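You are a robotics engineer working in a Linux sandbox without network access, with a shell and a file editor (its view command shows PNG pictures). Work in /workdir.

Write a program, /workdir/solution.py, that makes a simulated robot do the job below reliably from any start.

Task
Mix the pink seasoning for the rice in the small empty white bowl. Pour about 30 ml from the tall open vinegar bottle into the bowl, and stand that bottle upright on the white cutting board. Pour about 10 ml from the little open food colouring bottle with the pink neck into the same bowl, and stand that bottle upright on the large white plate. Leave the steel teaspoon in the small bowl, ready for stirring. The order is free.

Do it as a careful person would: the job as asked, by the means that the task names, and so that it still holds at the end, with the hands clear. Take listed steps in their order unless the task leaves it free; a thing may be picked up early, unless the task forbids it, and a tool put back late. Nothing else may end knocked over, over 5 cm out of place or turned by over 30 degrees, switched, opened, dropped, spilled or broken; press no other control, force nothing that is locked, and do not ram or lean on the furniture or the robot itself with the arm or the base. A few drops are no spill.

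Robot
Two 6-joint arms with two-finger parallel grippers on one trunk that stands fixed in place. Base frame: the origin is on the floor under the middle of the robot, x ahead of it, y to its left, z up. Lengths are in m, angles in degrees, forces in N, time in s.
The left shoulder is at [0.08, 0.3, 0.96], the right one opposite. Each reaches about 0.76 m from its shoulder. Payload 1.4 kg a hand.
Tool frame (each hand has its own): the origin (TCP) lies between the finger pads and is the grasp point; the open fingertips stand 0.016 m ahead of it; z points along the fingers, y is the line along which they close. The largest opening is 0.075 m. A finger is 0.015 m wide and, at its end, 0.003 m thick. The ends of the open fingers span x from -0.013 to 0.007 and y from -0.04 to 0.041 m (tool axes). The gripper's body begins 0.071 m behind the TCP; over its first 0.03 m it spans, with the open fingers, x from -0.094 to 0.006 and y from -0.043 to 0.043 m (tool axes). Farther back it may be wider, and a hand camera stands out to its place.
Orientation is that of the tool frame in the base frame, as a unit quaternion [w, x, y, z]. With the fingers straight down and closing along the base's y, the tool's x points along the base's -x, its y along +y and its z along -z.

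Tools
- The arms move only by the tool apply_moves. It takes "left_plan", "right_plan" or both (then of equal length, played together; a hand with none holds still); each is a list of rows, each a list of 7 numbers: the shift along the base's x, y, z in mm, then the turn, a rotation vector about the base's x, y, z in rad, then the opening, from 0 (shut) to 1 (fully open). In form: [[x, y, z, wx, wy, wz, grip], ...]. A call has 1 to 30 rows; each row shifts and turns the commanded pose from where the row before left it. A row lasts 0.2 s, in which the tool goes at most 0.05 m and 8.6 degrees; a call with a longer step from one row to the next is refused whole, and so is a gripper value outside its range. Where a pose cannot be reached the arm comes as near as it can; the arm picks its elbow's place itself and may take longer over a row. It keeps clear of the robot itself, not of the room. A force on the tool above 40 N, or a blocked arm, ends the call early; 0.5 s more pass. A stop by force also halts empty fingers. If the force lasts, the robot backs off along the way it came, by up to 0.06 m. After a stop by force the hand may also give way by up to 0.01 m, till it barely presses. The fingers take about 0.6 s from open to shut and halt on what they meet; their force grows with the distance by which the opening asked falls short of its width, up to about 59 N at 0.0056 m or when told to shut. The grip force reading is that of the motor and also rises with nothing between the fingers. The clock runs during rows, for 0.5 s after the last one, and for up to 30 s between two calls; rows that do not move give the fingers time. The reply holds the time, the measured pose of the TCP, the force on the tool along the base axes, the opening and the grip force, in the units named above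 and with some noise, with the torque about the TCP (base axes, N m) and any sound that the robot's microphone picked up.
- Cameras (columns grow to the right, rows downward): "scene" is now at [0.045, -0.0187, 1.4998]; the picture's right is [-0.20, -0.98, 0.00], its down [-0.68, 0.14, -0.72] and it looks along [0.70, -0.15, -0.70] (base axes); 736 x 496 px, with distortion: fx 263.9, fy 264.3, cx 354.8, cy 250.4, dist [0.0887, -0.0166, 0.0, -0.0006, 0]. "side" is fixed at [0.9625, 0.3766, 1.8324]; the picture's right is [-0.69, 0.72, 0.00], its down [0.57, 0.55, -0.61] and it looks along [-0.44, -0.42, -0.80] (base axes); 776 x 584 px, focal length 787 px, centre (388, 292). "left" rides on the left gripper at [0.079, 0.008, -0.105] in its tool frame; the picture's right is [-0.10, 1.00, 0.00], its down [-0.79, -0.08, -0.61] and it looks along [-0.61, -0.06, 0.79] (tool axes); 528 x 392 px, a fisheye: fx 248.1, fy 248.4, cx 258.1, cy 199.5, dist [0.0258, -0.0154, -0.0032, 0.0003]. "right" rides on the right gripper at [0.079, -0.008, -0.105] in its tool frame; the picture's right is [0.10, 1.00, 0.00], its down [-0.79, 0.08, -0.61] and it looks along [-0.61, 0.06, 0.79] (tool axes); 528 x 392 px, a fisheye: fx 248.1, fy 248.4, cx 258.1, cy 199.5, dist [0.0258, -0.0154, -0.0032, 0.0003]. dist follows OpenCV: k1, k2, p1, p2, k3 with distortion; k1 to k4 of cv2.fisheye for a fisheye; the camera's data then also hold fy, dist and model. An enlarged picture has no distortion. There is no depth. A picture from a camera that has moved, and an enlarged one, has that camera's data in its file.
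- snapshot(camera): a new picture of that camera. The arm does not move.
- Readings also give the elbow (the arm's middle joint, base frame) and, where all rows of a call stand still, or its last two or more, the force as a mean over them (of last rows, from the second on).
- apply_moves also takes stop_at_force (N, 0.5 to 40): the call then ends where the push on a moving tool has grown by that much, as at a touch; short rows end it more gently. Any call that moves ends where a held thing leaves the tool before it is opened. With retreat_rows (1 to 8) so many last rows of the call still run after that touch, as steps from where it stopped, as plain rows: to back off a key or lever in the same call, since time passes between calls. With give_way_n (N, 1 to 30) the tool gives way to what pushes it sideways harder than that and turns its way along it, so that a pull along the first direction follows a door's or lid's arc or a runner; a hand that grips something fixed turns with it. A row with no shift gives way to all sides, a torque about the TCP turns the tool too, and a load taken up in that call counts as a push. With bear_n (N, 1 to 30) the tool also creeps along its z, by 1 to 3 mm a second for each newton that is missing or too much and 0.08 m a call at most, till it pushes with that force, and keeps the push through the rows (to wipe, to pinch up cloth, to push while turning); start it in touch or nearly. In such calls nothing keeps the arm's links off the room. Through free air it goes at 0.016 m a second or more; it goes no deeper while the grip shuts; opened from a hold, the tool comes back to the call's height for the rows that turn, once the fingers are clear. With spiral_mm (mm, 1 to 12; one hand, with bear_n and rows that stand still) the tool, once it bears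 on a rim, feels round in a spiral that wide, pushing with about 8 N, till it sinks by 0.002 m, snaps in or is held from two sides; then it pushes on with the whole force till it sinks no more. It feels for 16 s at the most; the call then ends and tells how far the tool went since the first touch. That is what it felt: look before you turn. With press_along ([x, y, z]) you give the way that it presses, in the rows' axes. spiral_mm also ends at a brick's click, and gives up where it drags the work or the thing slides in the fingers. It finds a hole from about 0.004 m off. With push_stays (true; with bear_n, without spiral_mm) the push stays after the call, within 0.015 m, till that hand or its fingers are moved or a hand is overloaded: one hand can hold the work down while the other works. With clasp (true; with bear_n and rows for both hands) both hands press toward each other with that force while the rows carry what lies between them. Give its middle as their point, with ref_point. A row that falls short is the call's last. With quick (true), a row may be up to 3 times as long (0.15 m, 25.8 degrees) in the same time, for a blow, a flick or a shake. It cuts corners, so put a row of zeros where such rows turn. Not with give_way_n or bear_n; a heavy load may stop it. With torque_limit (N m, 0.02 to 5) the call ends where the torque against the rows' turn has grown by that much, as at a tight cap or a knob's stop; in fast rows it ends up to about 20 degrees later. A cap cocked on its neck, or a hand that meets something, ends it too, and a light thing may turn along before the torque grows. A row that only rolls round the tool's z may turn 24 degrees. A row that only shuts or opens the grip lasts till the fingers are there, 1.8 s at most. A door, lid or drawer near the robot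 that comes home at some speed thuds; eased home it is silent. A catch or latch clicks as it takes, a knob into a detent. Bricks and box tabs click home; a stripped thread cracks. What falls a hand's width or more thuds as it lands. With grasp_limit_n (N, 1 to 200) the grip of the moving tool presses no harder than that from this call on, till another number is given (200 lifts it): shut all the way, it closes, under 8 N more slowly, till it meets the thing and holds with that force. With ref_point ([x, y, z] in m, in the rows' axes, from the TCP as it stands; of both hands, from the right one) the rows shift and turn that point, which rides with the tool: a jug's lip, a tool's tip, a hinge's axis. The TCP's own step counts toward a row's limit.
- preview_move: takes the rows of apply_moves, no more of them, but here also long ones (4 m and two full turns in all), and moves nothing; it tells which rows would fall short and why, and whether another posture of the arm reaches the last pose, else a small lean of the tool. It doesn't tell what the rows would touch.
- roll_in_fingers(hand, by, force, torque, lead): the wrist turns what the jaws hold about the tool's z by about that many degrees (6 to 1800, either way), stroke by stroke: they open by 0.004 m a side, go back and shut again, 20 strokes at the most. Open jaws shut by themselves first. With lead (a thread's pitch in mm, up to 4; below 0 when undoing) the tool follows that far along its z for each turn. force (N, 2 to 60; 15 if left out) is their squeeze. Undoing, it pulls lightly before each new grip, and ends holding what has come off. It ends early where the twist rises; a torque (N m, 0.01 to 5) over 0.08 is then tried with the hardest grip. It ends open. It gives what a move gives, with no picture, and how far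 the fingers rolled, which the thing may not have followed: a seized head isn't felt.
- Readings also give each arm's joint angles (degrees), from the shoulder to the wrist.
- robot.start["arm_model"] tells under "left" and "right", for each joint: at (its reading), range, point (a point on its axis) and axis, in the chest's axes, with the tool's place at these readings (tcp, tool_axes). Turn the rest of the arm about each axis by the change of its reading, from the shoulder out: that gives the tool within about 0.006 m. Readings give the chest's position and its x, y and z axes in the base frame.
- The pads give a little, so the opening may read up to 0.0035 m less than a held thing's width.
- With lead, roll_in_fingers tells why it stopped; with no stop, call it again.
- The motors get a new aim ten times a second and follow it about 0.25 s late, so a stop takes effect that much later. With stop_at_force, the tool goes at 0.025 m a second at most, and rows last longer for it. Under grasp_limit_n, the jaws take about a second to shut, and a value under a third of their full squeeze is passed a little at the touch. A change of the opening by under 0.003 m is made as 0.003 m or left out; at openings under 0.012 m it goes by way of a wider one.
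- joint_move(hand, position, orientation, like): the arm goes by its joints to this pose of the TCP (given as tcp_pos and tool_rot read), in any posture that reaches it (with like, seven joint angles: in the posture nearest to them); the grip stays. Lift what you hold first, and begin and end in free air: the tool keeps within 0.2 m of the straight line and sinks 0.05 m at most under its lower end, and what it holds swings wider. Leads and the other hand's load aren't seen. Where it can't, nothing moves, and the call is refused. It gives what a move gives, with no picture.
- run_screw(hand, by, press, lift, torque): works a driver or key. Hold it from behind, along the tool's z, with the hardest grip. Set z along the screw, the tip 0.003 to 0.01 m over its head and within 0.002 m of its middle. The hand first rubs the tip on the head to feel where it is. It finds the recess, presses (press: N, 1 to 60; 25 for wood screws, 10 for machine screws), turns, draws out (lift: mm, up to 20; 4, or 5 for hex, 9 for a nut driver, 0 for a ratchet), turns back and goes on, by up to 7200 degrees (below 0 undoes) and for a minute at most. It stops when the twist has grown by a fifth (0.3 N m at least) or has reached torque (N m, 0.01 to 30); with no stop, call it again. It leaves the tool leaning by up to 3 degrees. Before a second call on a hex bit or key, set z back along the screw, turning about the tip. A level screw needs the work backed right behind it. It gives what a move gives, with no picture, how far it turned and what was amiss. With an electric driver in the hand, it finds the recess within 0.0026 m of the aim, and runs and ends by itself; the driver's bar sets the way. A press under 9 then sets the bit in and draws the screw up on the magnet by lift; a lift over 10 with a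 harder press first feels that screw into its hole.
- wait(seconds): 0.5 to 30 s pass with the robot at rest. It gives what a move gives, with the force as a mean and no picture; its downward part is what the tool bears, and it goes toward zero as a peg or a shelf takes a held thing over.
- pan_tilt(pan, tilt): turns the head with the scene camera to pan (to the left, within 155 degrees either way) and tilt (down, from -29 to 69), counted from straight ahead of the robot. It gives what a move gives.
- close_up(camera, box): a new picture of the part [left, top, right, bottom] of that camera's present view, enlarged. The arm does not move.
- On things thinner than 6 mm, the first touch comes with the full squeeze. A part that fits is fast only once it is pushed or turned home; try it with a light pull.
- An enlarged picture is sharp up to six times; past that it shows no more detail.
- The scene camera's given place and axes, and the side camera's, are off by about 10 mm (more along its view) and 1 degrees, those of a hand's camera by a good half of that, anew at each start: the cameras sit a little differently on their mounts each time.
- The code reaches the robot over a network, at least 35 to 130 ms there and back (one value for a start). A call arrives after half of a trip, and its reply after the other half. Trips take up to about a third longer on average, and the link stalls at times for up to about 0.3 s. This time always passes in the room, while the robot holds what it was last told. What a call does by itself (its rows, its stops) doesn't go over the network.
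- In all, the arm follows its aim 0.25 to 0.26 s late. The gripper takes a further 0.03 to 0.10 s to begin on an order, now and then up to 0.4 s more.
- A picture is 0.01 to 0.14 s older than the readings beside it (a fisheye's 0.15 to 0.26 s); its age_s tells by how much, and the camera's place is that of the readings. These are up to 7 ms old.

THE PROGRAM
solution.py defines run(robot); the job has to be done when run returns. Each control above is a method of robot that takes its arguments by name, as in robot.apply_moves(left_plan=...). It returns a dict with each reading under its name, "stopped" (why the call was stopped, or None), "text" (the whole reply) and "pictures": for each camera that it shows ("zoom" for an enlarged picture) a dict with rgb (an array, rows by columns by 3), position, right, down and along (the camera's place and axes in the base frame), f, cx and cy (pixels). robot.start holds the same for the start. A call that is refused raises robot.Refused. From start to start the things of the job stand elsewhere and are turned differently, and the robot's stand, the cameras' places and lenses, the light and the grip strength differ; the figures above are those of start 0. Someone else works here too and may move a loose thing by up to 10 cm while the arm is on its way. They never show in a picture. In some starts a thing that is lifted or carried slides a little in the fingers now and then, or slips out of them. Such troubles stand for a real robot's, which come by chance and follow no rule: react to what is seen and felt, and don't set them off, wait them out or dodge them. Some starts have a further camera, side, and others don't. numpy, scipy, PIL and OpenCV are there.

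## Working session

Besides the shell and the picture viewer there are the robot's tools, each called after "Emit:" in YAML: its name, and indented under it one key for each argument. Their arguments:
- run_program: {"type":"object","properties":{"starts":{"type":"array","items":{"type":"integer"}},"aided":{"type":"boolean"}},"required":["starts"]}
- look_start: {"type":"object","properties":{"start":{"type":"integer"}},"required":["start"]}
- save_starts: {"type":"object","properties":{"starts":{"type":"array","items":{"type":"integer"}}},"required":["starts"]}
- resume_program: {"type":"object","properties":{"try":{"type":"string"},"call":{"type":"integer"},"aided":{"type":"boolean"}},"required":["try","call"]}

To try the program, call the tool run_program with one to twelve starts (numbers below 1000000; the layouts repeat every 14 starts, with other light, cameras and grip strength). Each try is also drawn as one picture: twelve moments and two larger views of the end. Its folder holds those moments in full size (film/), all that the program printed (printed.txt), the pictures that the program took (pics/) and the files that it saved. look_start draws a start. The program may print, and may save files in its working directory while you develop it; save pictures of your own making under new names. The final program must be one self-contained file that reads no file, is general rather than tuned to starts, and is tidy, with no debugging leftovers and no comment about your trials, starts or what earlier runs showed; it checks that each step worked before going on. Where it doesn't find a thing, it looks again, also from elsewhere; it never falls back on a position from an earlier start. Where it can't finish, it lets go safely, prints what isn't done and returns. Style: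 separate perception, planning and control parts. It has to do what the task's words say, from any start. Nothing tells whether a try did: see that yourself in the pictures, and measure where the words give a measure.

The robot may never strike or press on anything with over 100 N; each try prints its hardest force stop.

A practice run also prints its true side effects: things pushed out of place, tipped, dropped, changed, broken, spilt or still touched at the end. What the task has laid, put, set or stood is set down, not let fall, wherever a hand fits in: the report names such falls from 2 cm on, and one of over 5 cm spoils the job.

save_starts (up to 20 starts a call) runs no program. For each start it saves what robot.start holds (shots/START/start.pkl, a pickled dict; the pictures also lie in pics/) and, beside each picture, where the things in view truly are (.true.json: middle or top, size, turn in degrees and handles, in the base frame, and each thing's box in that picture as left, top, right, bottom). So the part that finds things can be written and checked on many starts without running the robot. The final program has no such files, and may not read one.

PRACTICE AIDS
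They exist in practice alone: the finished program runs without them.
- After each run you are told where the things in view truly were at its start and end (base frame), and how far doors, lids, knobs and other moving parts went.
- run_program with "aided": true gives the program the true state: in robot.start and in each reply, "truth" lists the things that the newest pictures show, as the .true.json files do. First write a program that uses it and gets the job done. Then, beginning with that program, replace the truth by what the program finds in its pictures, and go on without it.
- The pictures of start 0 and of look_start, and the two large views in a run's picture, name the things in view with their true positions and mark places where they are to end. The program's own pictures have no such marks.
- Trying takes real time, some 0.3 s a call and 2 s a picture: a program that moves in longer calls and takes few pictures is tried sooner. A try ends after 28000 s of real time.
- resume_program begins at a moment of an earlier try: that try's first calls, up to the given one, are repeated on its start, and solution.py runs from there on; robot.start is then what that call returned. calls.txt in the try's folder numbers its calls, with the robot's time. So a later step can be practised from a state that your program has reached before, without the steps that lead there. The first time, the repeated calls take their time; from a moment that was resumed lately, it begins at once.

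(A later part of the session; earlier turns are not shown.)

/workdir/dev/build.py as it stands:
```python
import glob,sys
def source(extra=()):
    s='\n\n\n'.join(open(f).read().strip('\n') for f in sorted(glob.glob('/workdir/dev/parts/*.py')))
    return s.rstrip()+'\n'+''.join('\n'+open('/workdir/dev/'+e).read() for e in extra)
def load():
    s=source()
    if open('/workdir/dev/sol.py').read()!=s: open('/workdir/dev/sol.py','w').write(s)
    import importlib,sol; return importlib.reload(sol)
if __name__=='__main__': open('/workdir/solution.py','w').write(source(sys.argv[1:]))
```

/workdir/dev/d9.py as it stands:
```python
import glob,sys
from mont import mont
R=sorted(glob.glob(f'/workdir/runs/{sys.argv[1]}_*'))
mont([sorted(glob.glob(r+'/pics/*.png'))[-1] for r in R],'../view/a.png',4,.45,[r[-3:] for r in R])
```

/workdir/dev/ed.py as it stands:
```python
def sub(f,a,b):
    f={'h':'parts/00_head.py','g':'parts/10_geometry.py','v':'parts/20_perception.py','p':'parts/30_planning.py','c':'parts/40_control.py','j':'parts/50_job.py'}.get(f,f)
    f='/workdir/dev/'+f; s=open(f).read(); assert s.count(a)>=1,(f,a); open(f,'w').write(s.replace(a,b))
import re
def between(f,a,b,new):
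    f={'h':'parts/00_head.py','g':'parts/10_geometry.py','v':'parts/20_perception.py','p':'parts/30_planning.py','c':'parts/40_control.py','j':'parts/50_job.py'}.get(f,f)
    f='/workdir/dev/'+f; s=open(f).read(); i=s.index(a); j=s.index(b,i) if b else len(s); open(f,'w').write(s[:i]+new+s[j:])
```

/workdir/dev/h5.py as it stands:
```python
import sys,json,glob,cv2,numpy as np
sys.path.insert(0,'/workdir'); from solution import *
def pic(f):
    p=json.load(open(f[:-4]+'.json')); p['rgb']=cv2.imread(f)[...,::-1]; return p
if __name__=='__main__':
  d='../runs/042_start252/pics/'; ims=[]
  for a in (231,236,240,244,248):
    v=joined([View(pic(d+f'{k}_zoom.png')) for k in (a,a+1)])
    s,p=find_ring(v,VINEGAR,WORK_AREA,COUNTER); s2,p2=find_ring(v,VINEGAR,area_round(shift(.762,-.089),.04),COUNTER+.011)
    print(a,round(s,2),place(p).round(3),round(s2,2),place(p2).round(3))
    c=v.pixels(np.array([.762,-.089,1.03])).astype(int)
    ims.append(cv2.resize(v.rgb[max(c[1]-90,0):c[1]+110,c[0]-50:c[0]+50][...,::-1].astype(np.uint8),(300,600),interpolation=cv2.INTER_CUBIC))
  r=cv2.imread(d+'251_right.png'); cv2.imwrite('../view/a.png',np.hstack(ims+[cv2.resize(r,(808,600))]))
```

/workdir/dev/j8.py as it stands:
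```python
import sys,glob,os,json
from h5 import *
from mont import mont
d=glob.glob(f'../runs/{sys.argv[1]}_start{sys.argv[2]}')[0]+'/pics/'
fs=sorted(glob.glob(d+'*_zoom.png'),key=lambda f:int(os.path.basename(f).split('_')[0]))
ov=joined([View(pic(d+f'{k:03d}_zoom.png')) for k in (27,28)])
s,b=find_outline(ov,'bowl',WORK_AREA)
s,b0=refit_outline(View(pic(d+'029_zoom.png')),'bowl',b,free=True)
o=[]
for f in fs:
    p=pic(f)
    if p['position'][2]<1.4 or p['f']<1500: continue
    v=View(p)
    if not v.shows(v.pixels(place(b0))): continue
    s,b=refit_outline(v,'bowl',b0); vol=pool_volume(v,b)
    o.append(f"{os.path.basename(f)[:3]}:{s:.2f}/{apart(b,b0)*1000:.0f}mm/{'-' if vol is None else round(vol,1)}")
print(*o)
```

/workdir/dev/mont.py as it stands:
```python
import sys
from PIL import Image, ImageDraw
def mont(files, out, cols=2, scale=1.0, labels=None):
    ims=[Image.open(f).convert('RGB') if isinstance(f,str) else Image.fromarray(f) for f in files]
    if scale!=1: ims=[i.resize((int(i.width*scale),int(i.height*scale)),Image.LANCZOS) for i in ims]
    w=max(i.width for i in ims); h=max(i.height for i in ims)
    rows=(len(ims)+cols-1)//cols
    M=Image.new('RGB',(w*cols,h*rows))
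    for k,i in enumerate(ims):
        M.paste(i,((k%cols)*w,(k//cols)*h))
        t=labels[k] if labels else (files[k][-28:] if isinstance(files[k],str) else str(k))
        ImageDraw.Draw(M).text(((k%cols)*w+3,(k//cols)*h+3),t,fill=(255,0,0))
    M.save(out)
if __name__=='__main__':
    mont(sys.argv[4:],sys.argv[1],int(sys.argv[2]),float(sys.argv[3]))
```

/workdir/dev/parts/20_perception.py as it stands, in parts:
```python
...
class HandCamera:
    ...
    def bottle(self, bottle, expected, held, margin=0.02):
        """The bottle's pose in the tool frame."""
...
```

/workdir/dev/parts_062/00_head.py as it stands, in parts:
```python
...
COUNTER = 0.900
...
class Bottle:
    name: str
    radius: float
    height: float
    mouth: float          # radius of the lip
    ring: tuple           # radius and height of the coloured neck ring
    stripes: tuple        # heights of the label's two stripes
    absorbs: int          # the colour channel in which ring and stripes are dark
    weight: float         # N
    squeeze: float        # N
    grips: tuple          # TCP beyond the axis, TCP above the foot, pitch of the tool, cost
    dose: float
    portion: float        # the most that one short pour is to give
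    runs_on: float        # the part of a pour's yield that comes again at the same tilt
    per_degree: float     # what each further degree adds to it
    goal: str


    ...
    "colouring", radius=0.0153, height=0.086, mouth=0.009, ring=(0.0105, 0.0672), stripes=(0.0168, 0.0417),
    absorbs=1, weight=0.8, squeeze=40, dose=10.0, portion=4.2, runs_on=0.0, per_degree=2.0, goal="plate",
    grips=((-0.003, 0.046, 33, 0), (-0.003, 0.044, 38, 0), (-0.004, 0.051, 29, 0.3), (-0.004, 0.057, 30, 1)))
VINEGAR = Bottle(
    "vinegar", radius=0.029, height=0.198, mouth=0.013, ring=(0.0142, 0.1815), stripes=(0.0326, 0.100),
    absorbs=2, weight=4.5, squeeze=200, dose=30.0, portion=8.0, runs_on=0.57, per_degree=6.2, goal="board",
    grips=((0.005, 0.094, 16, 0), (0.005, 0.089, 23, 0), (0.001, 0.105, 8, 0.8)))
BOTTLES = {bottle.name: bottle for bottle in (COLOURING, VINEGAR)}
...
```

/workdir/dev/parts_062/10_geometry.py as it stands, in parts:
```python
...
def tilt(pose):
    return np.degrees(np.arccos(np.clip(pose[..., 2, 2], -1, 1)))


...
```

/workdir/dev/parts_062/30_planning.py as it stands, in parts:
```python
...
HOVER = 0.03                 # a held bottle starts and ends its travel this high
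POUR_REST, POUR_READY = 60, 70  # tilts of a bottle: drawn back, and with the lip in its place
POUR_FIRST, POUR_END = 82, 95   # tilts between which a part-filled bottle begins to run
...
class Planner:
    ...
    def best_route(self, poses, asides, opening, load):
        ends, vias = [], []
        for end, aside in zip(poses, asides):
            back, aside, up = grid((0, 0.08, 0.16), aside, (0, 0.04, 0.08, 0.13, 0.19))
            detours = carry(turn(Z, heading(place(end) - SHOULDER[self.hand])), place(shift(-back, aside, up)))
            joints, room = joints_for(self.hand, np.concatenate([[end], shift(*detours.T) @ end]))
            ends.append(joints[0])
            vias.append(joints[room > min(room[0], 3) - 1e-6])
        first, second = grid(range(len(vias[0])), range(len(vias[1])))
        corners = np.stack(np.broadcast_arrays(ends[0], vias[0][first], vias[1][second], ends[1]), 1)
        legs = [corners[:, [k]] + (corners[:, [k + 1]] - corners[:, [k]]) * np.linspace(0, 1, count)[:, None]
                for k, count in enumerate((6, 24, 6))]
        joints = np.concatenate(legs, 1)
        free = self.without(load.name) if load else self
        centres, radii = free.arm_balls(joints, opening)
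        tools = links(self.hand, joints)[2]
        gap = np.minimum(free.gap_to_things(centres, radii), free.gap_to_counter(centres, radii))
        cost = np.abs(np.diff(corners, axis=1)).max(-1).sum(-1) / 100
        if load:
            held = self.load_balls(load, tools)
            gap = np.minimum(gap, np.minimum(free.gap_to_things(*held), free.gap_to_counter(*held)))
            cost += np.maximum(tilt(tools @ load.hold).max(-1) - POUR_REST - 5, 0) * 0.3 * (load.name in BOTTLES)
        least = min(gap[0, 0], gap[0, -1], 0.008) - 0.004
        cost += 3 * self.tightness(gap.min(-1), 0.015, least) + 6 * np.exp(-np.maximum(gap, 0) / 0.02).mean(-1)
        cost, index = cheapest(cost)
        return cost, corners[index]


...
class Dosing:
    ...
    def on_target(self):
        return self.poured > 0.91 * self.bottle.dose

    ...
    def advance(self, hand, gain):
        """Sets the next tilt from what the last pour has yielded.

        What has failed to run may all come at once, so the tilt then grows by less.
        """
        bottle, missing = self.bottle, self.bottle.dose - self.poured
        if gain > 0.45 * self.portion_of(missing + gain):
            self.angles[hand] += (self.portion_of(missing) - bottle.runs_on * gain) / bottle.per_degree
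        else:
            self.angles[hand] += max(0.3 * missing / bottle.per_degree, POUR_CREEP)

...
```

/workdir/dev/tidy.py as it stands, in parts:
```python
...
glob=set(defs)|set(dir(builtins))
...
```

```bash
cd /workdir/dev; python3 - <<'E'
from ed import *
sub('p','''            cost += np.maximum(tilt(tools @ load.hold).max(-1) - POUR_REST - 5, 0) * 0.3 * (load.name in BOTTLES)
''','''            cost += np.maximum(tilt(tools @ load.hold).max(-1) - POUR_REST - 5, 0) * 0.3 * (load.name in BOTTLES)
            ahead, _, height = np.moveaxis(held[0].min(-2), -1, 0)  # it is carried low, and well over the counter
            cost += 15 * (height.mean(-1) - COUNTER) - 15 * np.minimum(ahead.min(-1), 0.5)
''')
sub('h','''    dose: float
''','''    dose: float
    aim: float            # what the pours are planned for, so that on average they give the dose
''')
sub('h','''squeeze=40, dose=10.0, portion=4.2, runs_on=0.0, per_degree=2.0, goal="plate",
    grips''','''squeeze=40, dose=10.0, aim=10.3, portion=4.3, runs_on=0.0, per_degree=2.0, goal="plate",
    grips''')
sub('h','''squeeze=200, dose=30.0, portion=8.0,''','''squeeze=200, dose=30.0, aim=29.0, portion=8.0,''')
sub('p','return self.poured > 0.91 * self.bottle.dose','return self.poured > 0.91 * self.bottle.aim')
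sub('p','bottle, missing = self.bottle, self.bottle.dose - self.poured','bottle, missing = self.bottle, self.bottle.aim - self.poured')
E
python3 build.py; timeout 570 python3 m2.py
```

```text
colouring in
  high     123   89   85  123  116  123   85  124  123   97  123  124  116   77
  edge     112   53  132  164   25  197  183  154  186   31  112   33   73  190
  back       0   17    0    0    0    0    0    0    0   10    0    0    0    0
  gap       13   16   32   27   26   27   31   25   27   27   27   27   25   33
  endgap    13   16   33   27   26   27   31   25   27   27   27   27   25   33
colouring out
  high      85  155   85   85   82   85   97  163   90   85   85  124   85   78
  edge     112   85  170   95   87  170   78   79  118  170   64  159   87  170
  back       0    0    0    0    0    0    0    1    0    0    0    0    0    0
  gap       27   16   33   27   26   27   31   25   27   27   27   27   25   33
  endgap    27   16   33   27   26   27   31   25   27   27   27   27   25   33
vinegar in
  high      91   91   58   58   91  137   91   58  137   91   58   58   58  137
  edge     107  176  184  177  175   90  174  163   90  177  128  186  150   34
  back       0    0    0    0    0    0    0    0    0    0    0    0    0    0
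  gap       49   43   43   43   46   28   43   43   33   40   46   34   35   36
  endgap    49   43   43   43   46   40   43   45   40   40   46   34   36   40
vinegar out
  high      63   63  102   63   63  102   63  102  102  102   63  102  102  102
  edge     107  202  184  177  175  192  174  163  182  177  203  186  198  185
  back       0    0    0    0    0    0    0    0    0    0    0    0    0    0
  gap       49   38   43   34   46   40   41   24   40   40   28   40   43   40
  endgap    49   38   43   34   46   40   43   24   40   40   28   40   43   40
spoon
  high     143  145  144  145  143  145  143  143  193  107  145  143  145  142
  edge      -3   26    6   65   35   -2   29    5   60   49   28   19    4   42
  back       0    0    0    0    9    0    0    0    0   10    1    0    5    0
  gap       37   39   37   34   36   33   37   37   38   36   38   37   39   35
  endgap    37   41   37   34   36   34   37   37   41   36   41   37   41   35
```

```bash
cd /workdir/dev; python3 - <<'E'
from ed import *
sub('p','''            ahead, _, height = np.moveaxis(held[0].min(-2), -1, 0)  # it is carried low, and well over the counter
            cost += 15 * (height.mean(-1) - COUNTER) - 15 * np.minimum(ahead.min(-1), 0.5)
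''','''            ahead, _, height = np.moveaxis(held[0].min(-2), -1, 0)  # a load is carried low, and over the counter
            cost += 15 * (height.mean(-1) - COUNTER + np.maximum(WELL_IN - ahead.min(-1), 0))
''')
sub('p','''POUR_REST, POUR_READY = 60''','''WELL_IN = 0.5                # from this x on, a thing is well behind the counter's front edge
POUR_REST, POUR_READY = 60''')
E
python3 build.py; python3 tidy.py | head -3; python3 d9.py 062; ls ../runs/062_start316/pics | grep png | tail -16 | tr '\n' ' '; python3 - <<'E'
import glob
from mont import mont
fs=sorted(glob.glob('../runs/062_start316/pics/*.png'))[-12:]
mont(fs[:12],'../view/b.png',4,0.45)
E
```

```text
1954 lines; long: []
trailing [] triple blank []
unused []
253_zoom.png 254_zoom.png 255_zoom.png 261_zoom.png 269_zoom.png 279_zoom.png 280_zoom.png 281_zoom.png 282_zoom.png 283_zoom.png 288_zoom.png 296_zoom.png 307_zoom.png 314_zoom.png 315_zoom.png 316_zoom.png 
```

View /workdir/view/a.png

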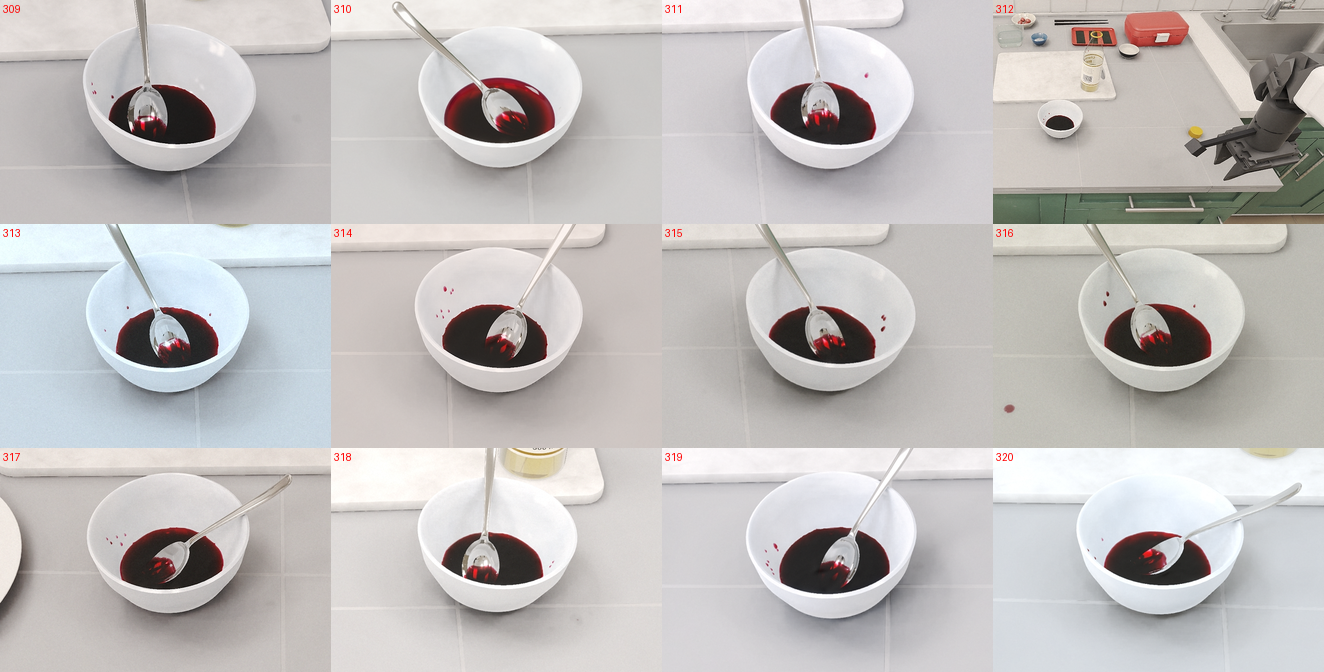

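View /workdir/view/b.png

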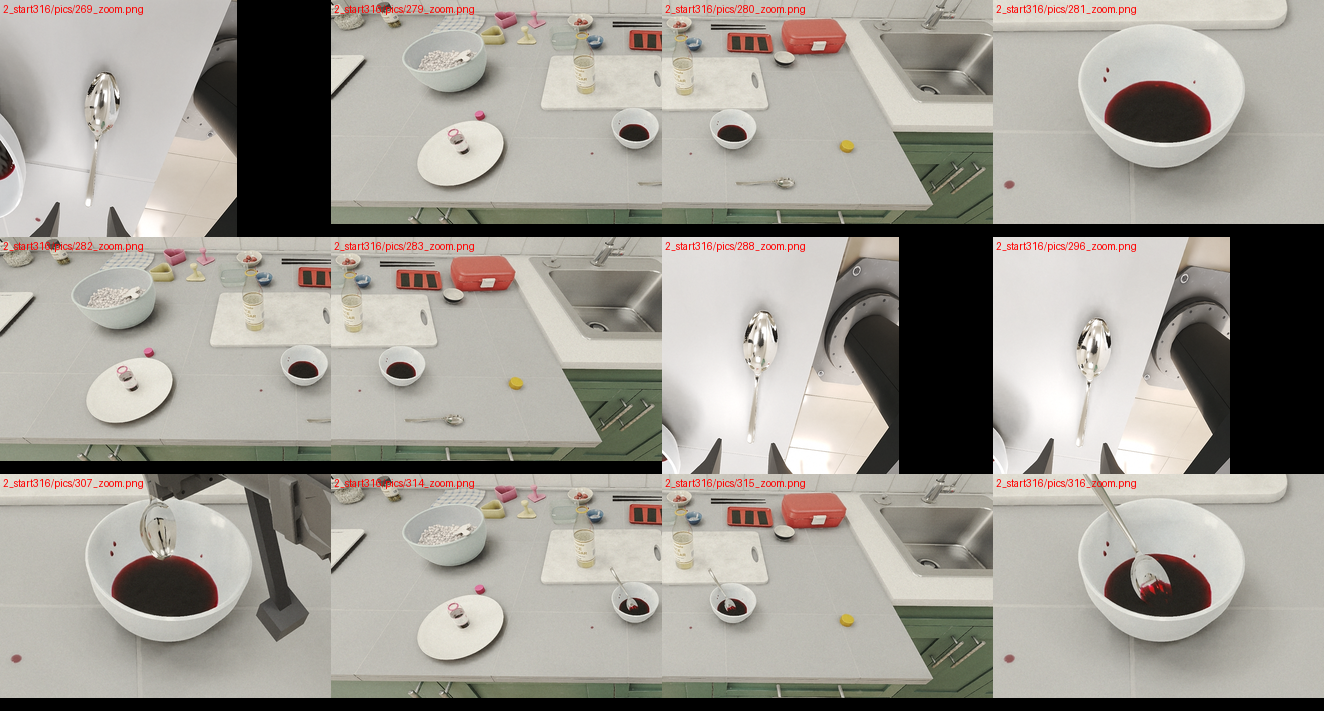

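```bash
cd /workdir/dev; python3 build.py; cp ../solution.py final_063.py; cp -r parts parts_063; diff parts_062 parts -r
```

```text
diff -r parts_062/00_head.py parts/00_head.py
55a56
>     aim: float            # what the pours are planned for, so that on average they give the dose
64c65
<     absorbs=1, weight=0.8, squeeze=40, dose=10.0, portion=4.2, runs_on=0.0, per_degree=2.0, goal="plate",
---
>     absorbs=1, weight=0.8, squeeze=40, dose=10.0, aim=10.3, portion=4.3, runs_on=0.0, per_degree=2.0, goal="plate",
68c69
<     absorbs=2, weight=4.5, squeeze=200, dose=30.0, portion=8.0, runs_on=0.57, per_degree=6.2, goal="board",
---
>     absorbs=2, weight=4.5, squeeze=200, dose=30.0, aim=29.0, portion=8.0, runs_on=0.57, per_degree=6.2, goal="board",
diff -r parts_062/20_perception.py parts/20_perception.py
277c277
<     for nearer in (-0.018, 0.0, 0.018, 0.036):
---
>     for nearer in (-0.036, -0.018, 0.0, 0.018, 0.036):
diff -r parts_062/30_planning.py parts/30_planning.py
8a9
> WELL_IN = 0.5                # from this x on, a thing is well behind the counter's front edge
356a358,359
>             ahead, _, height = np.moveaxis(held[0].min(-2), -1, 0)  # a load is carried low, and over the counter
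>             cost += 15 * (height.mean(-1) - COUNTER + np.maximum(WELL_IN - ahead.min(-1), 0))
399c402
<         return self.poured > 0.91 * self.bottle.dose
---
>         return self.poured > 0.91 * self.bottle.aim
426c429
<         bottle, missing = self.bottle, self.bottle.dose - self.poured
---
>         bottle, missing = self.bottle, self.bottle.aim - self.poured
```

Emit:
run_program:
  starts: [321,322,323,324,325,326,327,328,329,330,331,332]
  aided: false

```text
start 321: the program ran to its end; ended at 520 s after 310 calls; force stops 0; side effects: none; picture: runs/063_start321/film.png
truly, at the start (base frame, m): rice vinegar bottle middle [0.384, -0.239, 0.999], turned 55.0 degrees; small rice bowl middle [0.527, -0.084, 0.93], turned -21.0 degrees; board top [0.765, 0.03, 0.911], turned -88.0 degrees; food colouring bottle middle [0.574, 0.077, 0.943], turned 134.0 degrees; serving plate top [0.52, 0.27, 0.906], turned -90.0 degrees; teaspoon middle [0.392, -0.083, 0.907], turned 90.0 degrees; vinegar cap middle [0.5, -0.35, 0.908], turned -90.0 degrees; serving plate middle [0.52, 0.27, 0.91], turned -90.0 degrees; colouring cap middle [0.6, 0.38, 0.908], turned -90.0 degrees; right unit drawer middle [0.577, -0.25, 0.78], slid to 0.0 (shut 0.0, open 0.475); right middle cupboard door middle [0.379, 0.226, 0.51], turned to 0.0 degrees (shut 0.0, open 108.0)
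truly, at the end (base frame, m): rice vinegar bottle middle [0.703, 0.085, 1.01], turned 93.0 degrees; small rice bowl middle [0.527, -0.084, 0.93], turned -21.0 degrees; board top [0.765, 0.03, 0.911], turned -89.0 degrees; food colouring bottle middle [0.521, 0.265, 0.949], turned 129.0 degrees; serving plate top [0.52, 0.27, 0.906], turned -90.0 degrees; teaspoon middle [0.538, -0.118, 0.95], turned 101.0 degrees
truly, parts that move: right unit drawer slides from 0 (shut) to 475 (open) mm: 0 at the start, 0 to 0 on the way, 0 at the end; right middle cupboard door turns from 0 (shut) to 108 (open) degrees: 0 at the start, 0 to 0 on the way, 0 at the end; lunch box catch turns from 0 (shut) to 100 (open) degrees: 0 at the start, 0 to 0 on the way, 0 at the end
Trying again: the fingers have missed the spoon
Done: 10.5 of 10 ml colouring poured
Done: colouring bottle on the plate
Done: 34.7 of 30 ml vinegar poured
Done: vinegar bottle on the board
Done: spoon in the bowl

start 322: the program ran to its end; ended at 426 s after 264 calls; force stops 0; side effects: none; picture: runs/063_start322/film.png
truly, at the start (base frame, m): rice vinegar bottle middle [0.629, -0.229, 0.999], turned -92.0 degrees; small rice bowl middle [0.502, -0.042, 0.93], turned 126.0 degrees; board top [0.815, -0.02, 0.911], turned -88.0 degrees; food colouring bottle middle [0.62, -0.039, 0.943], turned -17.0 degrees; serving plate top [0.57, 0.22, 0.906], turned -90.0 degrees; teaspoon middle [0.452, -0.214, 0.907], turned -162.0 degrees; vinegar cap middle [0.55, -0.4, 0.908], turned -90.0 degrees; serving plate middle [0.57, 0.22, 0.91], turned -90.0 degrees; right unit drawer middle [0.627, -0.3, 0.78], slid to 0.0 (shut 0.0, open 0.475); colouring cap middle [0.65,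 0.33, 0.908], turned -90.0 degrees; right middle cupboard door middle [0.429, 0.176, 0.51], turned to 0.0 degrees (shut 0.0, open 108.0)
truly, at the end (base frame, m): rice vinegar bottle middle [0.731, -0.141, 1.01], turned -93.0 degrees; small rice bowl middle [0.502, -0.042, 0.93], turned 126.0 degrees; board top [0.815, -0.02, 0.911], turned -88.0 degrees; food colouring bottle middle [0.564, 0.213, 0.949], turned 8.0 degrees; serving plate top [0.57, 0.22, 0.906], turned -90.0 degrees; teaspoon middle [0.532, -0.031, 0.949], turned -152.0 degrees; vinegar cap middle [0.55, -0.4, 0.908], turned -90.0 degrees
truly, parts that move: right unit drawer slides from 0 (shut) to 475 (open) mm: 0 at the start, 0 to 0 on the way, 0 at the end; right middle cupboard door turns from 0 (shut) to 108 (open) degrees: 0 at the start, 0 to 0 on the way, 0 at the end; lunch box catch turns from 0 (shut) to 100 (open) degrees: 0 at the start, 0 to 0 on the way, 0 at the end
Done: 9.6 of 10 ml colouring poured
Done: colouring bottle on the plate
Done: 27.8 of 30 ml vinegar poured
Done: vinegar bottle on the board
Done: spoon in the bowl

start 323: the program ran to its end; ended at 391 s after 244 calls; force stops 0; side effects: none; picture: runs/063_start323/film.png
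truly, at the start (base frame, m): rice vinegar bottle middle [0.526, -0.28, 0.999], turned 117.0 degrees; small rice bowl middle [0.552, -0.116, 0.93], turned 173.0 degrees; board top [0.765, -0.07, 0.911], turned -88.0 degrees; food colouring bottle middle [0.42, 0.016, 0.943], turned 169.0 degrees; serving plate top [0.435, 0.205, 0.906], turned 89.0 degrees; teaspoon middle [0.379, -0.257, 0.907], turned 92.0 degrees; serving plate middle [0.435, 0.205, 0.91], turned 89.0 degrees; vinegar cap middle [0.5, -0.45, 0.908], turned -90.0 degrees; right unit drawer middle [0.577, -0.35, 0.78], slid to 0.0 (shut 0.0, open 0.475); colouring cap middle [0.6, 0.28, 0.908], turned -90.0 degrees; left middle cupboard door middle [0.379, 0.574, 0.51], turned to 0.0 degrees (shut 0.0, open 108.0)
truly, at the end (base frame, m): rice vinegar bottle middle [0.718, -0.172, 1.01], turned 104.0 degrees; small rice bowl middle [0.552, -0.116, 0.93], turned 173.0 degrees; board top [0.765, -0.07, 0.911], turned -89.0 degrees; food colouring bottle middle [0.433, 0.202, 0.949], turned 179.0 degrees; serving plate top [0.435, 0.205, 0.906], turned 89.0 degrees; teaspoon middle [0.586, -0.108, 0.949], turned -174.0 degrees; vinegar cap middle [0.5, -0.45, 0.908], turned -90.0 degrees
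truly, parts that move: right unit drawer slides from 0 (shut) to 475 (open) mm: 0 at the start, 0 to 0 on the way, 0 at the end; left middle cupboard door turns from 0 (shut) to 108 (open) degrees: 0 at the start, 0 to 0 on the way, 0 at the end; lunch box catch turns from 0 (shut) to 100 (open) degrees: 0 at the start, 0 to 0 on the way, 0 at the end
Done: 11.3 of 10 ml colouring poured
Done: colouring bottle on the plate
Done: 32.9 of 30 ml vinegar poured
Done: vinegar bottle on the board
Done: spoon in the bowl

start 324: the program ran to its end; ended at 404 s after 244 calls; force stops 0; side effects: none; picture: runs/063_start324/film.png
truly, at the start (base frame, m): rice vinegar bottle middle [0.568, -0.224, 0.999], turned -75.0 degrees; small rice bowl middle [0.529, -0.008, 0.93], turned -125.0 degrees; board top [0.765, 0.03, 0.911], turned -88.0 degrees; food colouring bottle middle [0.482, 0.126, 0.943], turned 71.0 degrees; serving plate top [0.52, 0.27, 0.906], turned -90.0 degrees; teaspoon middle [0.372, 0.066, 0.907], turned -75.0 degrees; serving plate middle [0.52, 0.27, 0.91], turned -90.0 degrees; vinegar cap middle [0.5, -0.35, 0.908], turned -90.0 degrees; right unit drawer middle [0.577, -0.25, 0.78], slid to 0.0 (shut 0.0, open 0.475); colouring cap middle [0.6, 0.38, 0.908], turned -90.0 degrees; right middle cupboard door middle [0.379, 0.226, 0.51], turned to 0.0 degrees (shut 0.0, open 108.0)
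truly, at the end (base frame, m): rice vinegar bottle middle [0.696, -0.091, 1.01], turned -56.0 degrees; small rice bowl middle [0.529, -0.008, 0.93], turned -125.0 degrees; board top [0.765, 0.03, 0.911], turned -88.0 degrees; food colouring bottle middle [0.519, 0.264, 0.949], turned 97.0 degrees; serving plate top [0.52, 0.27, 0.906], turned -90.0 degrees; teaspoon middle [0.553, 0.021, 0.95], turned -120.0 degrees
truly, parts that move: right unit drawer slides from 0 (shut) to 475 (open) mm: 0 at the start, 0 to 0 on the way, 0 at the end; right middle cupboard door turns from 0 (shut) to 108 (open) degrees: 0 at the start, 0 to 0 on the way, 0 at the end; lunch box catch turns from 0 (shut) to 100 (open) degrees: 0 at the start, 0 to 0 on the way, 0 at the end; lunch box lid turns from 0 (shut) to 105 (open) degrees: -0 at the start, -0 to -0 on the way, -0 at the end
Done: 9.1 of 10 ml colouring poured
Done: colouring bottle on the plate
NOT done: 46.1 of 30 ml vinegar poured
Done: vinegar bottle on the board
Done: spoon in the bowl

start 325: the program ran to its end; ended at 437 s after 262 calls; force stops 0; side effects: none; picture: runs/063_start325/film.png
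truly, at the start (base frame, m): rice vinegar bottle middle [0.547, -0.33, 0.999], turned -12.0 degrees; small rice bowl middle [0.524, -0.128, 0.93], turned 158.0 degrees; board top [0.765, -0.02, 0.911], turned -88.0 degrees; food colouring bottle middle [0.546, 0.04, 0.943], turned -7.0 degrees; serving plate top [0.445, 0.232, 0.906], turned 112.0 degrees; teaspoon middle [0.418, -0.164, 0.907], turned -89.0 degrees; serving plate middle [0.445, 0.232, 0.91], turned 112.0 degrees; vinegar cap middle [0.5, -0.4, 0.908], turned -90.0 degrees; right unit drawer middle [0.577, -0.3, 0.78], slid to 0.0 (shut 0.0, open 0.475); colouring cap middle [0.6, 0.33, 0.908], turned -90.0 degrees; right middle cupboard door middle [0.379, 0.176, 0.51], turned to 0.0 degrees (shut 0.0, open 108.0)
truly, at the end (base frame, m): rice vinegar bottle middle [0.715, -0.125, 1.01], turned 24.0 degrees; small rice bowl middle [0.524, -0.128, 0.93], turned 158.0 degrees; board top [0.765, -0.02, 0.911], turned -89.0 degrees; food colouring bottle middle [0.438, 0.221, 0.949], turned 24.0 degrees; serving plate top [0.445, 0.232, 0.906], turned 112.0 degrees; teaspoon middle [0.565, -0.122, 0.952], turned -170.0 degrees; vinegar cap middle [0.5, -0.4, 0.908], turned -90.0 degrees
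truly, parts that move: right unit drawer slides from 0 (shut) to 475 (open) mm: 0 at the start, 0 to 0 on the way, 0 at the end; right middle cupboard door turns from 0 (shut) to 108 (open) degrees: 0 at the start, 0 to 0 on the way, 0 at the end; lunch box catch turns from 0 (shut) to 100 (open) degrees: 0 at the start, 0 to 0 on the way, 0 at the end
Trying again: the colouring is not quite where it was expected
Done: 10.0 of 10 ml colouring poured
Done: colouring bottle on the plate
Done: 32.8 of 30 ml vinegar poured
Done: vinegar bottle on the board
Done: spoon in the bowl

start 326: the program ran to its end; ended at 399 s after 239 calls; force stops 0; side effects: none; picture: runs/063_start326/film.png
truly, at the start (base frame, m): rice vinegar bottle middle [0.692, -0.32, 0.999], turned 90.0 degrees; small rice bowl middle [0.57, -0.035, 0.93], turned 4.0 degrees; board top [0.815, -0.02, 0.911], turned -88.0 degrees; food colouring bottle middle [0.425, 0.054, 0.943], turned 75.0 degrees; serving plate top [0.487, 0.273, 0.906], turned -20.0 degrees; teaspoon middle [0.507, -0.195, 0.907], turned -1.0 degrees; serving plate middle [0.487, 0.273, 0.91], turned -20.0 degrees; vinegar cap middle [0.55, -0.4, 0.908], turned -90.0 degrees; right unit drawer middle [0.627, -0.3, 0.78], slid to 0.0 (shut 0.0, open 0.475); colouring cap middle [0.65, 0.33, 0.908], turned -90.0 degrees; right middle cupboard door middle [0.429, 0.176, 0.51], turned to 0.0 degrees (shut 0.0, open 108.0)
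truly, at the end (base frame, m): rice vinegar bottle middle [0.749, -0.126, 1.01], turned 114.0 degrees; small rice bowl middle [0.57, -0.035, 0.93], turned 4.0 degrees; board top [0.815, -0.02, 0.911], turned -89.0 degrees; food colouring bottle middle [0.494, 0.269, 0.949], turned 97.0 degrees; serving plate top [0.487, 0.273, 0.906], turned -20.0 degrees; teaspoon middle [0.577, -0.071, 0.95], turned 94.0 degrees
truly, parts that move: right unit drawer slides from 0 (shut) to 475 (open) mm: 0 at the start, 0 to 0 on the way, 0 at the end; right middle cupboard door turns from 0 (shut) to 108 (open) degrees: 0 at the start, 0 to 0 on the way, 0 at the end; lunch box catch turns from 0 (shut) to 100 (open) degrees: 0 at the start, 0 to 0 on the way, 0 at the end; lunch box lid turns from 0 (shut) to 105 (open) degrees: -0 at the start, -0 to -0 on the way, -0 at the end
Done: 10.2 of 10 ml colouring poured
Done: colouring bottle on the plate
Done: 34.2 of 30 ml vinegar poured
Done: vinegar bottle on the board
Done: spoon in the bowl

start 327: the program ran to its end; ended at 395 s after 251 calls; force stops 0; side effects: none; picture: runs/063_start327/film.png
truly, at the start (base frame, m): rice vinegar bottle middle [0.44, -0.271, 0.999], turned 11.0 degrees; small rice bowl middle [0.537, -0.008, 0.93], turned -87.0 degrees; board top [0.765, 0.03, 0.911], turned -88.0 degrees; food colouring bottle middle [0.579, 0.129, 0.943], turned 61.0 degrees; serving plate top [0.52, 0.27, 0.906], turned -90.0 degrees; teaspoon middle [0.393, -0.082, 0.907], turned -143.0 degrees; vinegar cap middle [0.5, -0.35, 0.908], turned -90.0 degrees; serving plate middle [0.52, 0.27, 0.91], turned -90.0 degrees; colouring cap middle [0.6, 0.38, 0.908], turned -90.0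 degrees; right unit drawer middle [0.577, -0.25, 0.78], slid to 0.0 (shut 0.0, open 0.475); right middle cupboard door middle [0.379, 0.226, 0.51], turned to 0.0 degrees (shut 0.0, open 108.0)
truly, at the end (base frame, m): rice vinegar bottle middle [0.705, -0.086, 1.01], turned 18.0 degrees; small rice bowl middle [0.537, -0.008, 0.93], turned -87.0 degrees; board top [0.765, 0.03, 0.911], turned -88.0 degrees; food colouring bottle middle [0.525, 0.271, 0.949], turned 71.0 degrees; serving plate top [0.52, 0.27, 0.906], turned -90.0 degrees; teaspoon middle [0.569, 0.01, 0.95], turned -150.0 degrees
truly, parts that move: right unit drawer slides from 0 (shut) to 475 (open) mm: 0 at the start, 0 to 0 on the way, 0 at the end; right middle cupboard door turns from 0 (shut) to 108 (open) degrees: 0 at the start, 0 to 0 on the way, 0 at the end; lunch box catch turns from 0 (shut) to 100 (open) degrees: 0 at the start, 0 to 0 on the way, 0 at the end
Trying again: the left hand's camera does not find the colouring bottle
Done: 10.0 of 10 ml colouring poured
Done: colouring bottle on the plate
Done: 29.1 of 30 ml vinegar poured
Done: vinegar bottle on the board
Done: spoon in the bowl

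start 328: the program ran to its end; ended at 390 s after 242 calls; force stops 0; side effects: none; picture: runs/063_start328/film.png
truly, at the start (base frame, m): rice vinegar bottle middle [0.582, -0.207, 0.999], turned -82.0 degrees; small rice bowl middle [0.521, -0.063, 0.93], turned 21.0 degrees; board top [0.765, 0.03, 0.911], turned -88.0 degrees; food colouring bottle middle [0.563, 0.077, 0.943], turned -152.0 degrees; serving plate top [0.428, 0.366, 0.906], turned 75.0 degrees; teaspoon middle [0.385, 0.074, 0.907], turned 97.0 degrees; vinegar cap middle [0.5, -0.35, 0.908], turned -90.0 degrees; serving plate middle [0.428, 0.366, 0.91], turned 75.0 degrees; right unit drawer middle [0.577, -0.25, 0.78], slid to 0.0 (shut 0.0, open 0.475); colouring cap middle [0.6, 0.38, 0.908], turned -90.0 degrees
truly, at the end (base frame, m): rice vinegar bottle middle [0.702, -0.075, 1.01], turned -67.0 degrees; small rice bowl middle [0.521, -0.063, 0.93], turned 21.0 degrees; board top [0.765, 0.03, 0.911], turned -89.0 degrees; food colouring bottle middle [0.426, 0.379, 0.949], turned -99.0 degrees; serving plate top [0.428, 0.366, 0.906], turned 75.0 degrees; teaspoon middle [0.546, -0.093, 0.951], turned 135.0 degrees; serving plate middle [0.428, 0.366, 0.91], turned 75.0 degrees
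truly, parts that move: right unit drawer slides from 0 (shut) to 475 (open) mm: 0 at the start, 0 to 0 on the way, 0 at the end; lunch box catch turns from 0 (shut) to 100 (open) degrees: 0 at the start, 0 to 0 on the way, 0 at the end; lunch box lid turns from 0 (shut) to 105 (open) degrees: -0 at the start, -0 to -0 on the way, -0 at the end; right middle cupboard door turns from 0 (shut) to 108 (open) degrees: 0 at the start, 0 to 0 on the way, 0 at the end
Done: 10.9 of 10 ml colouring poured
Done: colouring bottle on the plate
Done: 28.7 of 30 ml vinegar poured
Done: vinegar bottle on the board
Done: spoon in the bowl

start 329: the program ran to its end; ended at 401 s after 240 calls; force stops 0; side effects: none; picture: runs/063_start329/film.png
truly, at the start (base frame, m): rice vinegar bottle middle [0.687, -0.268, 0.999], turned 53.0 degrees; small rice bowl middle [0.563, -0.138, 0.93], turned 70.0 degrees; board top [0.815, -0.02, 0.911], turned -88.0 degrees; food colouring bottle middle [0.648, 0.002, 0.943], turned -78.0 degrees; serving plate top [0.488, 0.258, 0.906], turned 174.0 degrees; teaspoon middle [0.414, -0.032, 0.907], turned -98.0 degrees; serving plate middle [0.488, 0.258, 0.91], turned 174.0 degrees; vinegar cap middle [0.55, -0.4, 0.908], turned -90.0 degrees; right unit drawer middle [0.627, -0.3, 0.78], slid to 0.0 (shut 0.0, open 0.475); colouring cap middle [0.65, 0.33, 0.908], turned -90.0 degrees; right middle cupboard door middle [0.429, 0.176, 0.51], turned to 0.0 degrees (shut 0.0, open 108.0)
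truly, at the end (base frame, m): rice vinegar bottle middle [0.733, -0.167, 1.01], turned 73.0 degrees; small rice bowl middle [0.563, -0.138, 0.93], turned 70.0 degrees; board top [0.815, -0.02, 0.911], turned -88.0 degrees; food colouring bottle middle [0.479, 0.231, 0.949], turned -44.0 degrees; serving plate top [0.488, 0.258, 0.906], turned 174.0 degrees; teaspoon middle [0.601, -0.116, 0.953], turned -149.0 degrees; vinegar cap middle [0.55, -0.4, 0.908], turned -90.0 degrees
truly, parts that move: right unit drawer slides from 0 (shut) to 475 (open) mm: 0 at the start, 0 to 0 on the way, 0 at the end; right middle cupboard door turns from 0 (shut) to 108 (open) degrees: 0 at the start, 0 to 0 on the way, 0 at the end; lunch box catch turns from 0 (shut) to 100 (open) degrees: 0 at the start, 0 to 0 on the way, 0 at the end; lunch box lid turns from 0 (shut) to 105 (open) degrees: -0 at the start, -0 to -0 on the way, -0 at the end
Done: 9.6 of 10 ml colouring poured
Done: colouring bottle on the plate
Done: 31.0 of 30 ml vinegar poured
Done: vinegar bottle on the board
Done: spoon in the bowl

start 330: the program ran to its end; ended at 268 s after 238 calls; force stops 0; side effects: none; picture: runs/063_start330/film.png
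truly, at the start (base frame, m): rice vinegar bottle middle [0.44, -0.178, 0.999], turned -157.0 degrees; small rice bowl middle [0.524, -0.049, 0.93], turned 66.0 degrees; board top [0.765, 0.03, 0.911], turned -88.0 degrees; food colouring bottle middle [0.584, 0.116, 0.943], turned 26.0 degrees; serving plate top [0.468, 0.379, 0.906], turned -95.0 degrees; teaspoon middle [0.41, -0.05, 0.907], turned -90.0 degrees; vinegar cap middle [0.5, -0.35, 0.908], turned -90.0 degrees; serving plate middle [0.468, 0.379, 0.91], turned -95.0 degrees; right unit drawer middle [0.577, -0.25, 0.78], slid to 0.0 (shut 0.0, open 0.475); colouring cap middle [0.6, 0.38, 0.908], turned -90.0 degrees; right middle cupboard door middle [0.379, 0.226, 0.51], turned to 0.0 degrees (shut 0.0, open 108.0)
truly, at the end (base frame, m): rice vinegar bottle middle [0.44, -0.178, 0.999], turned -157.0 degrees; small rice bowl middle [0.524, -0.049, 0.93], turned 66.0 degrees; board top [0.765, 0.03, 0.911], turned -88.0 degrees; food colouring bottle middle [0.584, 0.116, 0.943], turned 26.0 degrees; serving plate top [0.468, 0.379, 0.906], turned -95.0 degrees; teaspoon middle [0.41, -0.05, 0.907], turned -90.0 degrees; serving plate middle [0.468, 0.379, 0.91], turned -95.0 degrees
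truly, parts that move: right unit drawer slides from 0 (shut) to 475 (open) mm: 0 at the start, 0 to 0 on the way, 0 at the end; right middle cupboard door turns from 0 (shut) to 108 (open) degrees: 0 at the start, 0 to 0 on the way, 0 at the end
Trying again: not found: board, plate, bowl
Trying again: not found: board, plate, bowl
Trying again: not found: board, plate, bowl
Trying again: not found: board, plate, bowl
Trying again: not found: board, plate, bowl
Trying again: not found: board, plate, bowl
Trying again: not found: board, plate, bowl
Trying again: not found: board, plate, bowl
Trying again: not found: board, plate, bowl
Trying again: not found: board, plate, bowl
Trying again: not found: board, plate, bowl
Trying again: not found: board, plate, bowl
Giving up on the step serve
NOT done: 0.0 of 10 ml colouring poured
NOT done: colouring bottle on the plate
NOT done: 0.0 of 30 ml vinegar poured
NOT done: vinegar bottle on the board
NOT done: spoon in the bowl

start 331: the program ran to its end; ended at 367 s after 230 calls; force stops 0; side effects: none; picture: runs/063_start331/film.png
truly, at the start (base frame, m): rice vinegar bottle middle [0.558, -0.1, 0.999], turned 16.0 degrees; small rice bowl middle [0.519, 0.055, 0.93], turned 121.0 degrees; board top [0.765, 0.03, 0.911], turned -88.0 degrees; food colouring bottle middle [0.391, 0.064, 0.943], turned -163.0 degrees; serving plate top [0.52, 0.27, 0.906], turned -90.0 degrees; teaspoon middle [0.418, -0.108, 0.907], turned 81.0 degrees; serving plate middle [0.52, 0.27, 0.91], turned -90.0 degrees; vinegar cap middle [0.5, -0.35, 0.908], turned -90.0 degrees; right unit drawer middle [0.577, -0.25, 0.78], slid to 0.0 (shut 0.0, open 0.475); colouring cap middle [0.6, 0.38, 0.908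], turned -90.0 degrees; right middle cupboard door middle [0.379, 0.226, 0.51], turned to 0.0 degrees (shut 0.0, open 108.0)
truly, at the end (base frame, m): rice vinegar bottle middle [0.717, 0.111, 1.01], turned 30.0 degrees; small rice bowl middle [0.519, 0.055, 0.93], turned 121.0 degrees; board top [0.765, 0.03, 0.911], turned -88.0 degrees; food colouring bottle middle [0.522, 0.278, 0.949], turned -138.0 degrees; serving plate top [0.52, 0.27, 0.906], turned -90.0 degrees; teaspoon middle [0.529, 0.026, 0.949], turned 104.0 degrees
truly, parts that move: right unit drawer slides from 0 (shut) to 475 (open) mm: 0 at the start, 0 to 0 on the way, 0 at the end; right middle cupboard door turns from 0 (shut) to 108 (open) degrees: 0 at the start, 0 to 0 on the way, 0 at the end; lunch box catch turns from 0 (shut) to 100 (open) degrees: 0 at the start, 0 to 0 on the way, 0 at the end
Done: 10.0 of 10 ml colouring poured
Done: colouring bottle on the plate
Done: 28.3 of 30 ml vinegar poured
Done: vinegar bottle on the board
Done: spoon in the bowl

start 332: the program ran to its end; ended at 489 s after 302 calls; force stops 0; side effects: none; picture: runs/063_start332/film.png
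truly, at the start (base frame, m): rice vinegar bottle middle [0.528, -0.256, 0.999], turned -111.0 degrees; small rice bowl middle [0.6, -0.107, 0.93], turned 179.0 degrees; board top [0.815, -0.02, 0.911], turned -88.0 degrees; food colouring bottle middle [0.512, 0.001, 0.943], turned 116.0 degrees; serving plate top [0.464, 0.208, 0.906], turned -1.0 degrees; teaspoon middle [0.441, -0.05, 0.907], turned 101.0 degrees; serving plate middle [0.464, 0.208, 0.91], turned -1.0 degrees; vinegar cap middle [0.55, -0.4, 0.908], turned -90.0 degrees; right unit drawer middle [0.627, -0.3, 0.78], slid to 0.0 (shut 0.0, open 0.475); colouring cap middle [0.65, 0.33, 0.908], turned -90.0 degrees; right middle cupboard door middle [0.429, 0.176, 0.51], turned to 0.0 degrees (shut 0.0, open 108.0)
truly, at the end (base frame, m): rice vinegar bottle middle [0.738, -0.156, 1.01], turned -82.0 degrees; small rice bowl middle [0.6, -0.107, 0.93], turned 179.0 degrees; board top [0.815, -0.02, 0.911], turned -89.0 degrees; food colouring bottle middle [0.458, 0.202, 0.949], turned 154.0 degrees; serving plate top [0.464, 0.208, 0.906], turned -1.0 degrees; teaspoon middle [0.64, -0.103, 0.951], turned 166.0 degrees
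truly, parts that move: right unit drawer slides from 0 (shut) to 475 (open) mm: 0 at the start, 0 to 0 on the way, 0 at the end; right middle cupboard door turns from 0 (shut) to 108 (open) degrees: 0 at the start, 0 to 0 on the way, 0 at the end; lunch box catch turns from 0 (shut) to 100 (open) degrees: 0 at the start, 0 to 0 on the way, 0 at the end
Trying again: the right arm has stopped in row 7 (right hand): the held thing left the tool; the commanded pose is now the measured one
Trying again: the bowl is not seen where it was
Done: 10.0 of 10 ml colouring poured
Done: colouring bottle on the plate
Done: 29.5 of 30 ml vinegar poured
Done: vinegar bottle on the board
Done: spoon in the bowl
```

```bash
cd /workdir/dev; python3 j8.py 063 324; python3 j8.py 063 321; ls ../runs/063_start330/pics | grep png | head -30 | tr '\n' ' '; d=../runs/063_start330/pics; cat $d/026_scene.json; python3 mont.py ../view/a.png 2 0.9 $d/026_scene.png $d/027_zoom.png $d/028_zoom.png $d/030_scene.png
```

```text
029:0.98/0mm/0.0 031:0.98/0mm/0.0 058:0.98/0mm/0.0 061:0.91/0mm/0.0 068:0.89/0mm/0.0 073:0.86/0mm/0.0 078:0.90/0mm/0.0 083:0.87/0mm/2.5 085:0.89/0mm/2.6 090:0.91/0mm/7.6 092:0.92/0mm/7.5 097:0.91/0mm/7.6 102:0.89/0mm/9.7 104:0.89/0mm/9.7 123:0.98/0mm/9.2 124:0.98/0mm/9.1 127:0.98/0mm/9.1 129:0.98/0mm/9.2 131:0.98/0mm/9.2 153:0.98/0mm/9.2 156:0.98/0mm/9.3 163:0.93/0mm/9.3 167:0.95/0mm/9.3 172:0.94/0mm/9.3 176:0.92/0mm/9.3 181:0.91/0mm/9.3 185:0.91/0mm/9.3 190:0.92/0mm/22.0 192:0.94/0mm/21.7 196:0.93/0mm/21.8 201:0.90/0mm/21.7 205:0.93/0mm/22.0 210:0.92/0mm/30.7 212:0.93/0mm/30.4 216:0.93/0mm/55.6 219:0.93/0mm/55.7 236:0.97/0mm/55.0 237:0.97/0mm/54.6 240:0.98/0mm/55.4 270:0.80/0mm/54.7 280:0.98/0mm/57.3
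029:0.98/0mm/0.0 031:0.98/0mm/0.0 073:0.98/0mm/0.0 075:0.98/0mm/0.0 101:0.99/0mm/0.0 104:0.76/0mm/0.0 111:0.82/0mm/0.0 116:0.72/1mm/0.0 121:0.75/0mm/0.0 126:0.75/0mm/0.0 131:0.75/0mm/0.0 136:0.72/0mm/0.0 140:0.73/0mm/2.2 143:0.71/0mm/2.6 147:0.71/0mm/3.6 152:0.70/0mm/7.7 154:0.70/0mm/7.8 159:0.73/0mm/10.8 161:0.70/0mm/10.8 179:0.98/0mm/10.6 180:0.98/0mm/10.5 183:0.98/0mm/10.6 185:0.98/0mm/10.5 187:0.98/0mm/10.6 210:0.98/0mm/10.8 212:0.93/0mm/11.1 219:0.87/0mm/11.1 223:0.86/0mm/11.1 228:0.87/0mm/11.1 232:0.84/0mm/11.1 236:0.87/0mm/11.1 241:0.89/0mm/0.0 243:0.88/0mm/18.6 247:0.88/0mm/0.0 249:0.88/0mm/27.7 254:0.86/0mm/33.5 256:0.86/0mm/33.7 260:0.84/0mm/45.0 262:0.85/0mm/45.1 284:0.98/0mm/45.3 285:0.98/0mm/45.4 288:0.98/0mm/45.4 315:0.98/0mm/45.4 342:0.87/0mm/45.3 352:0.97/0mm/47.0
000_left.png 000_right.png 000_scene.png 000_side.png 007_left.png 011_zoom.png 015_zoom.png 016_right.png 020_zoom.png 024_zoom.png 026_scene.png 027_zoom.png 028_zoom.png 031_scene.png 032_zoom.png 033_zoom.png 035_scene.png 036_zoom.png 037_zoom.png 039_scene.png 040_zoom.png 041_zoom.png 043_scene.png 044_zoom.png 045_zoom.png 046_zoom.png 047_zoom.png 050_scene.png 051_zoom.png 052_zoom.png {"position": [0.0429, -0.0, 1.4936], "right": [0.0002, -1.0, 0.0], "down": [-0.7434, -0.0002, -0.6688], "along": [0.6688, 0.0002, -0.7434], "f": 311.0, "cx": 354.8, "cy": 250.4, "fy": 311.5, "dist": [0.0887, -0.0166, 0.0, -0.0006, 0], "model": "radial", "age_s": 0.04}Traceback (most recent call last):
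  File "/workdir/dev/mont.py", line 15, in <module>
    mont(sys.argv[4:],sys.argv[1],int(sys.argv[2]),float(sys.argv[3]))
    ~~~~^^^^^^^^^^^^^^^^^^^^^^^^^^^^^^^^^^^^^^^^^^^^^^^^^^^^^^^^^^^^^^
  File "/workdir/dev/mont.py", line 4, in mont
    ims=[Image.open(f).convert('RGB') if isinstance(f,str) else Image.fromarray(f) for f in files]
         ~~~~~~~~~~^^^
    fp = builtins.open(filename, "rb")
FileNotFoundError: [Errno 2] No such file or directory: '../runs/063_start330/pics/030_scene.png'
```

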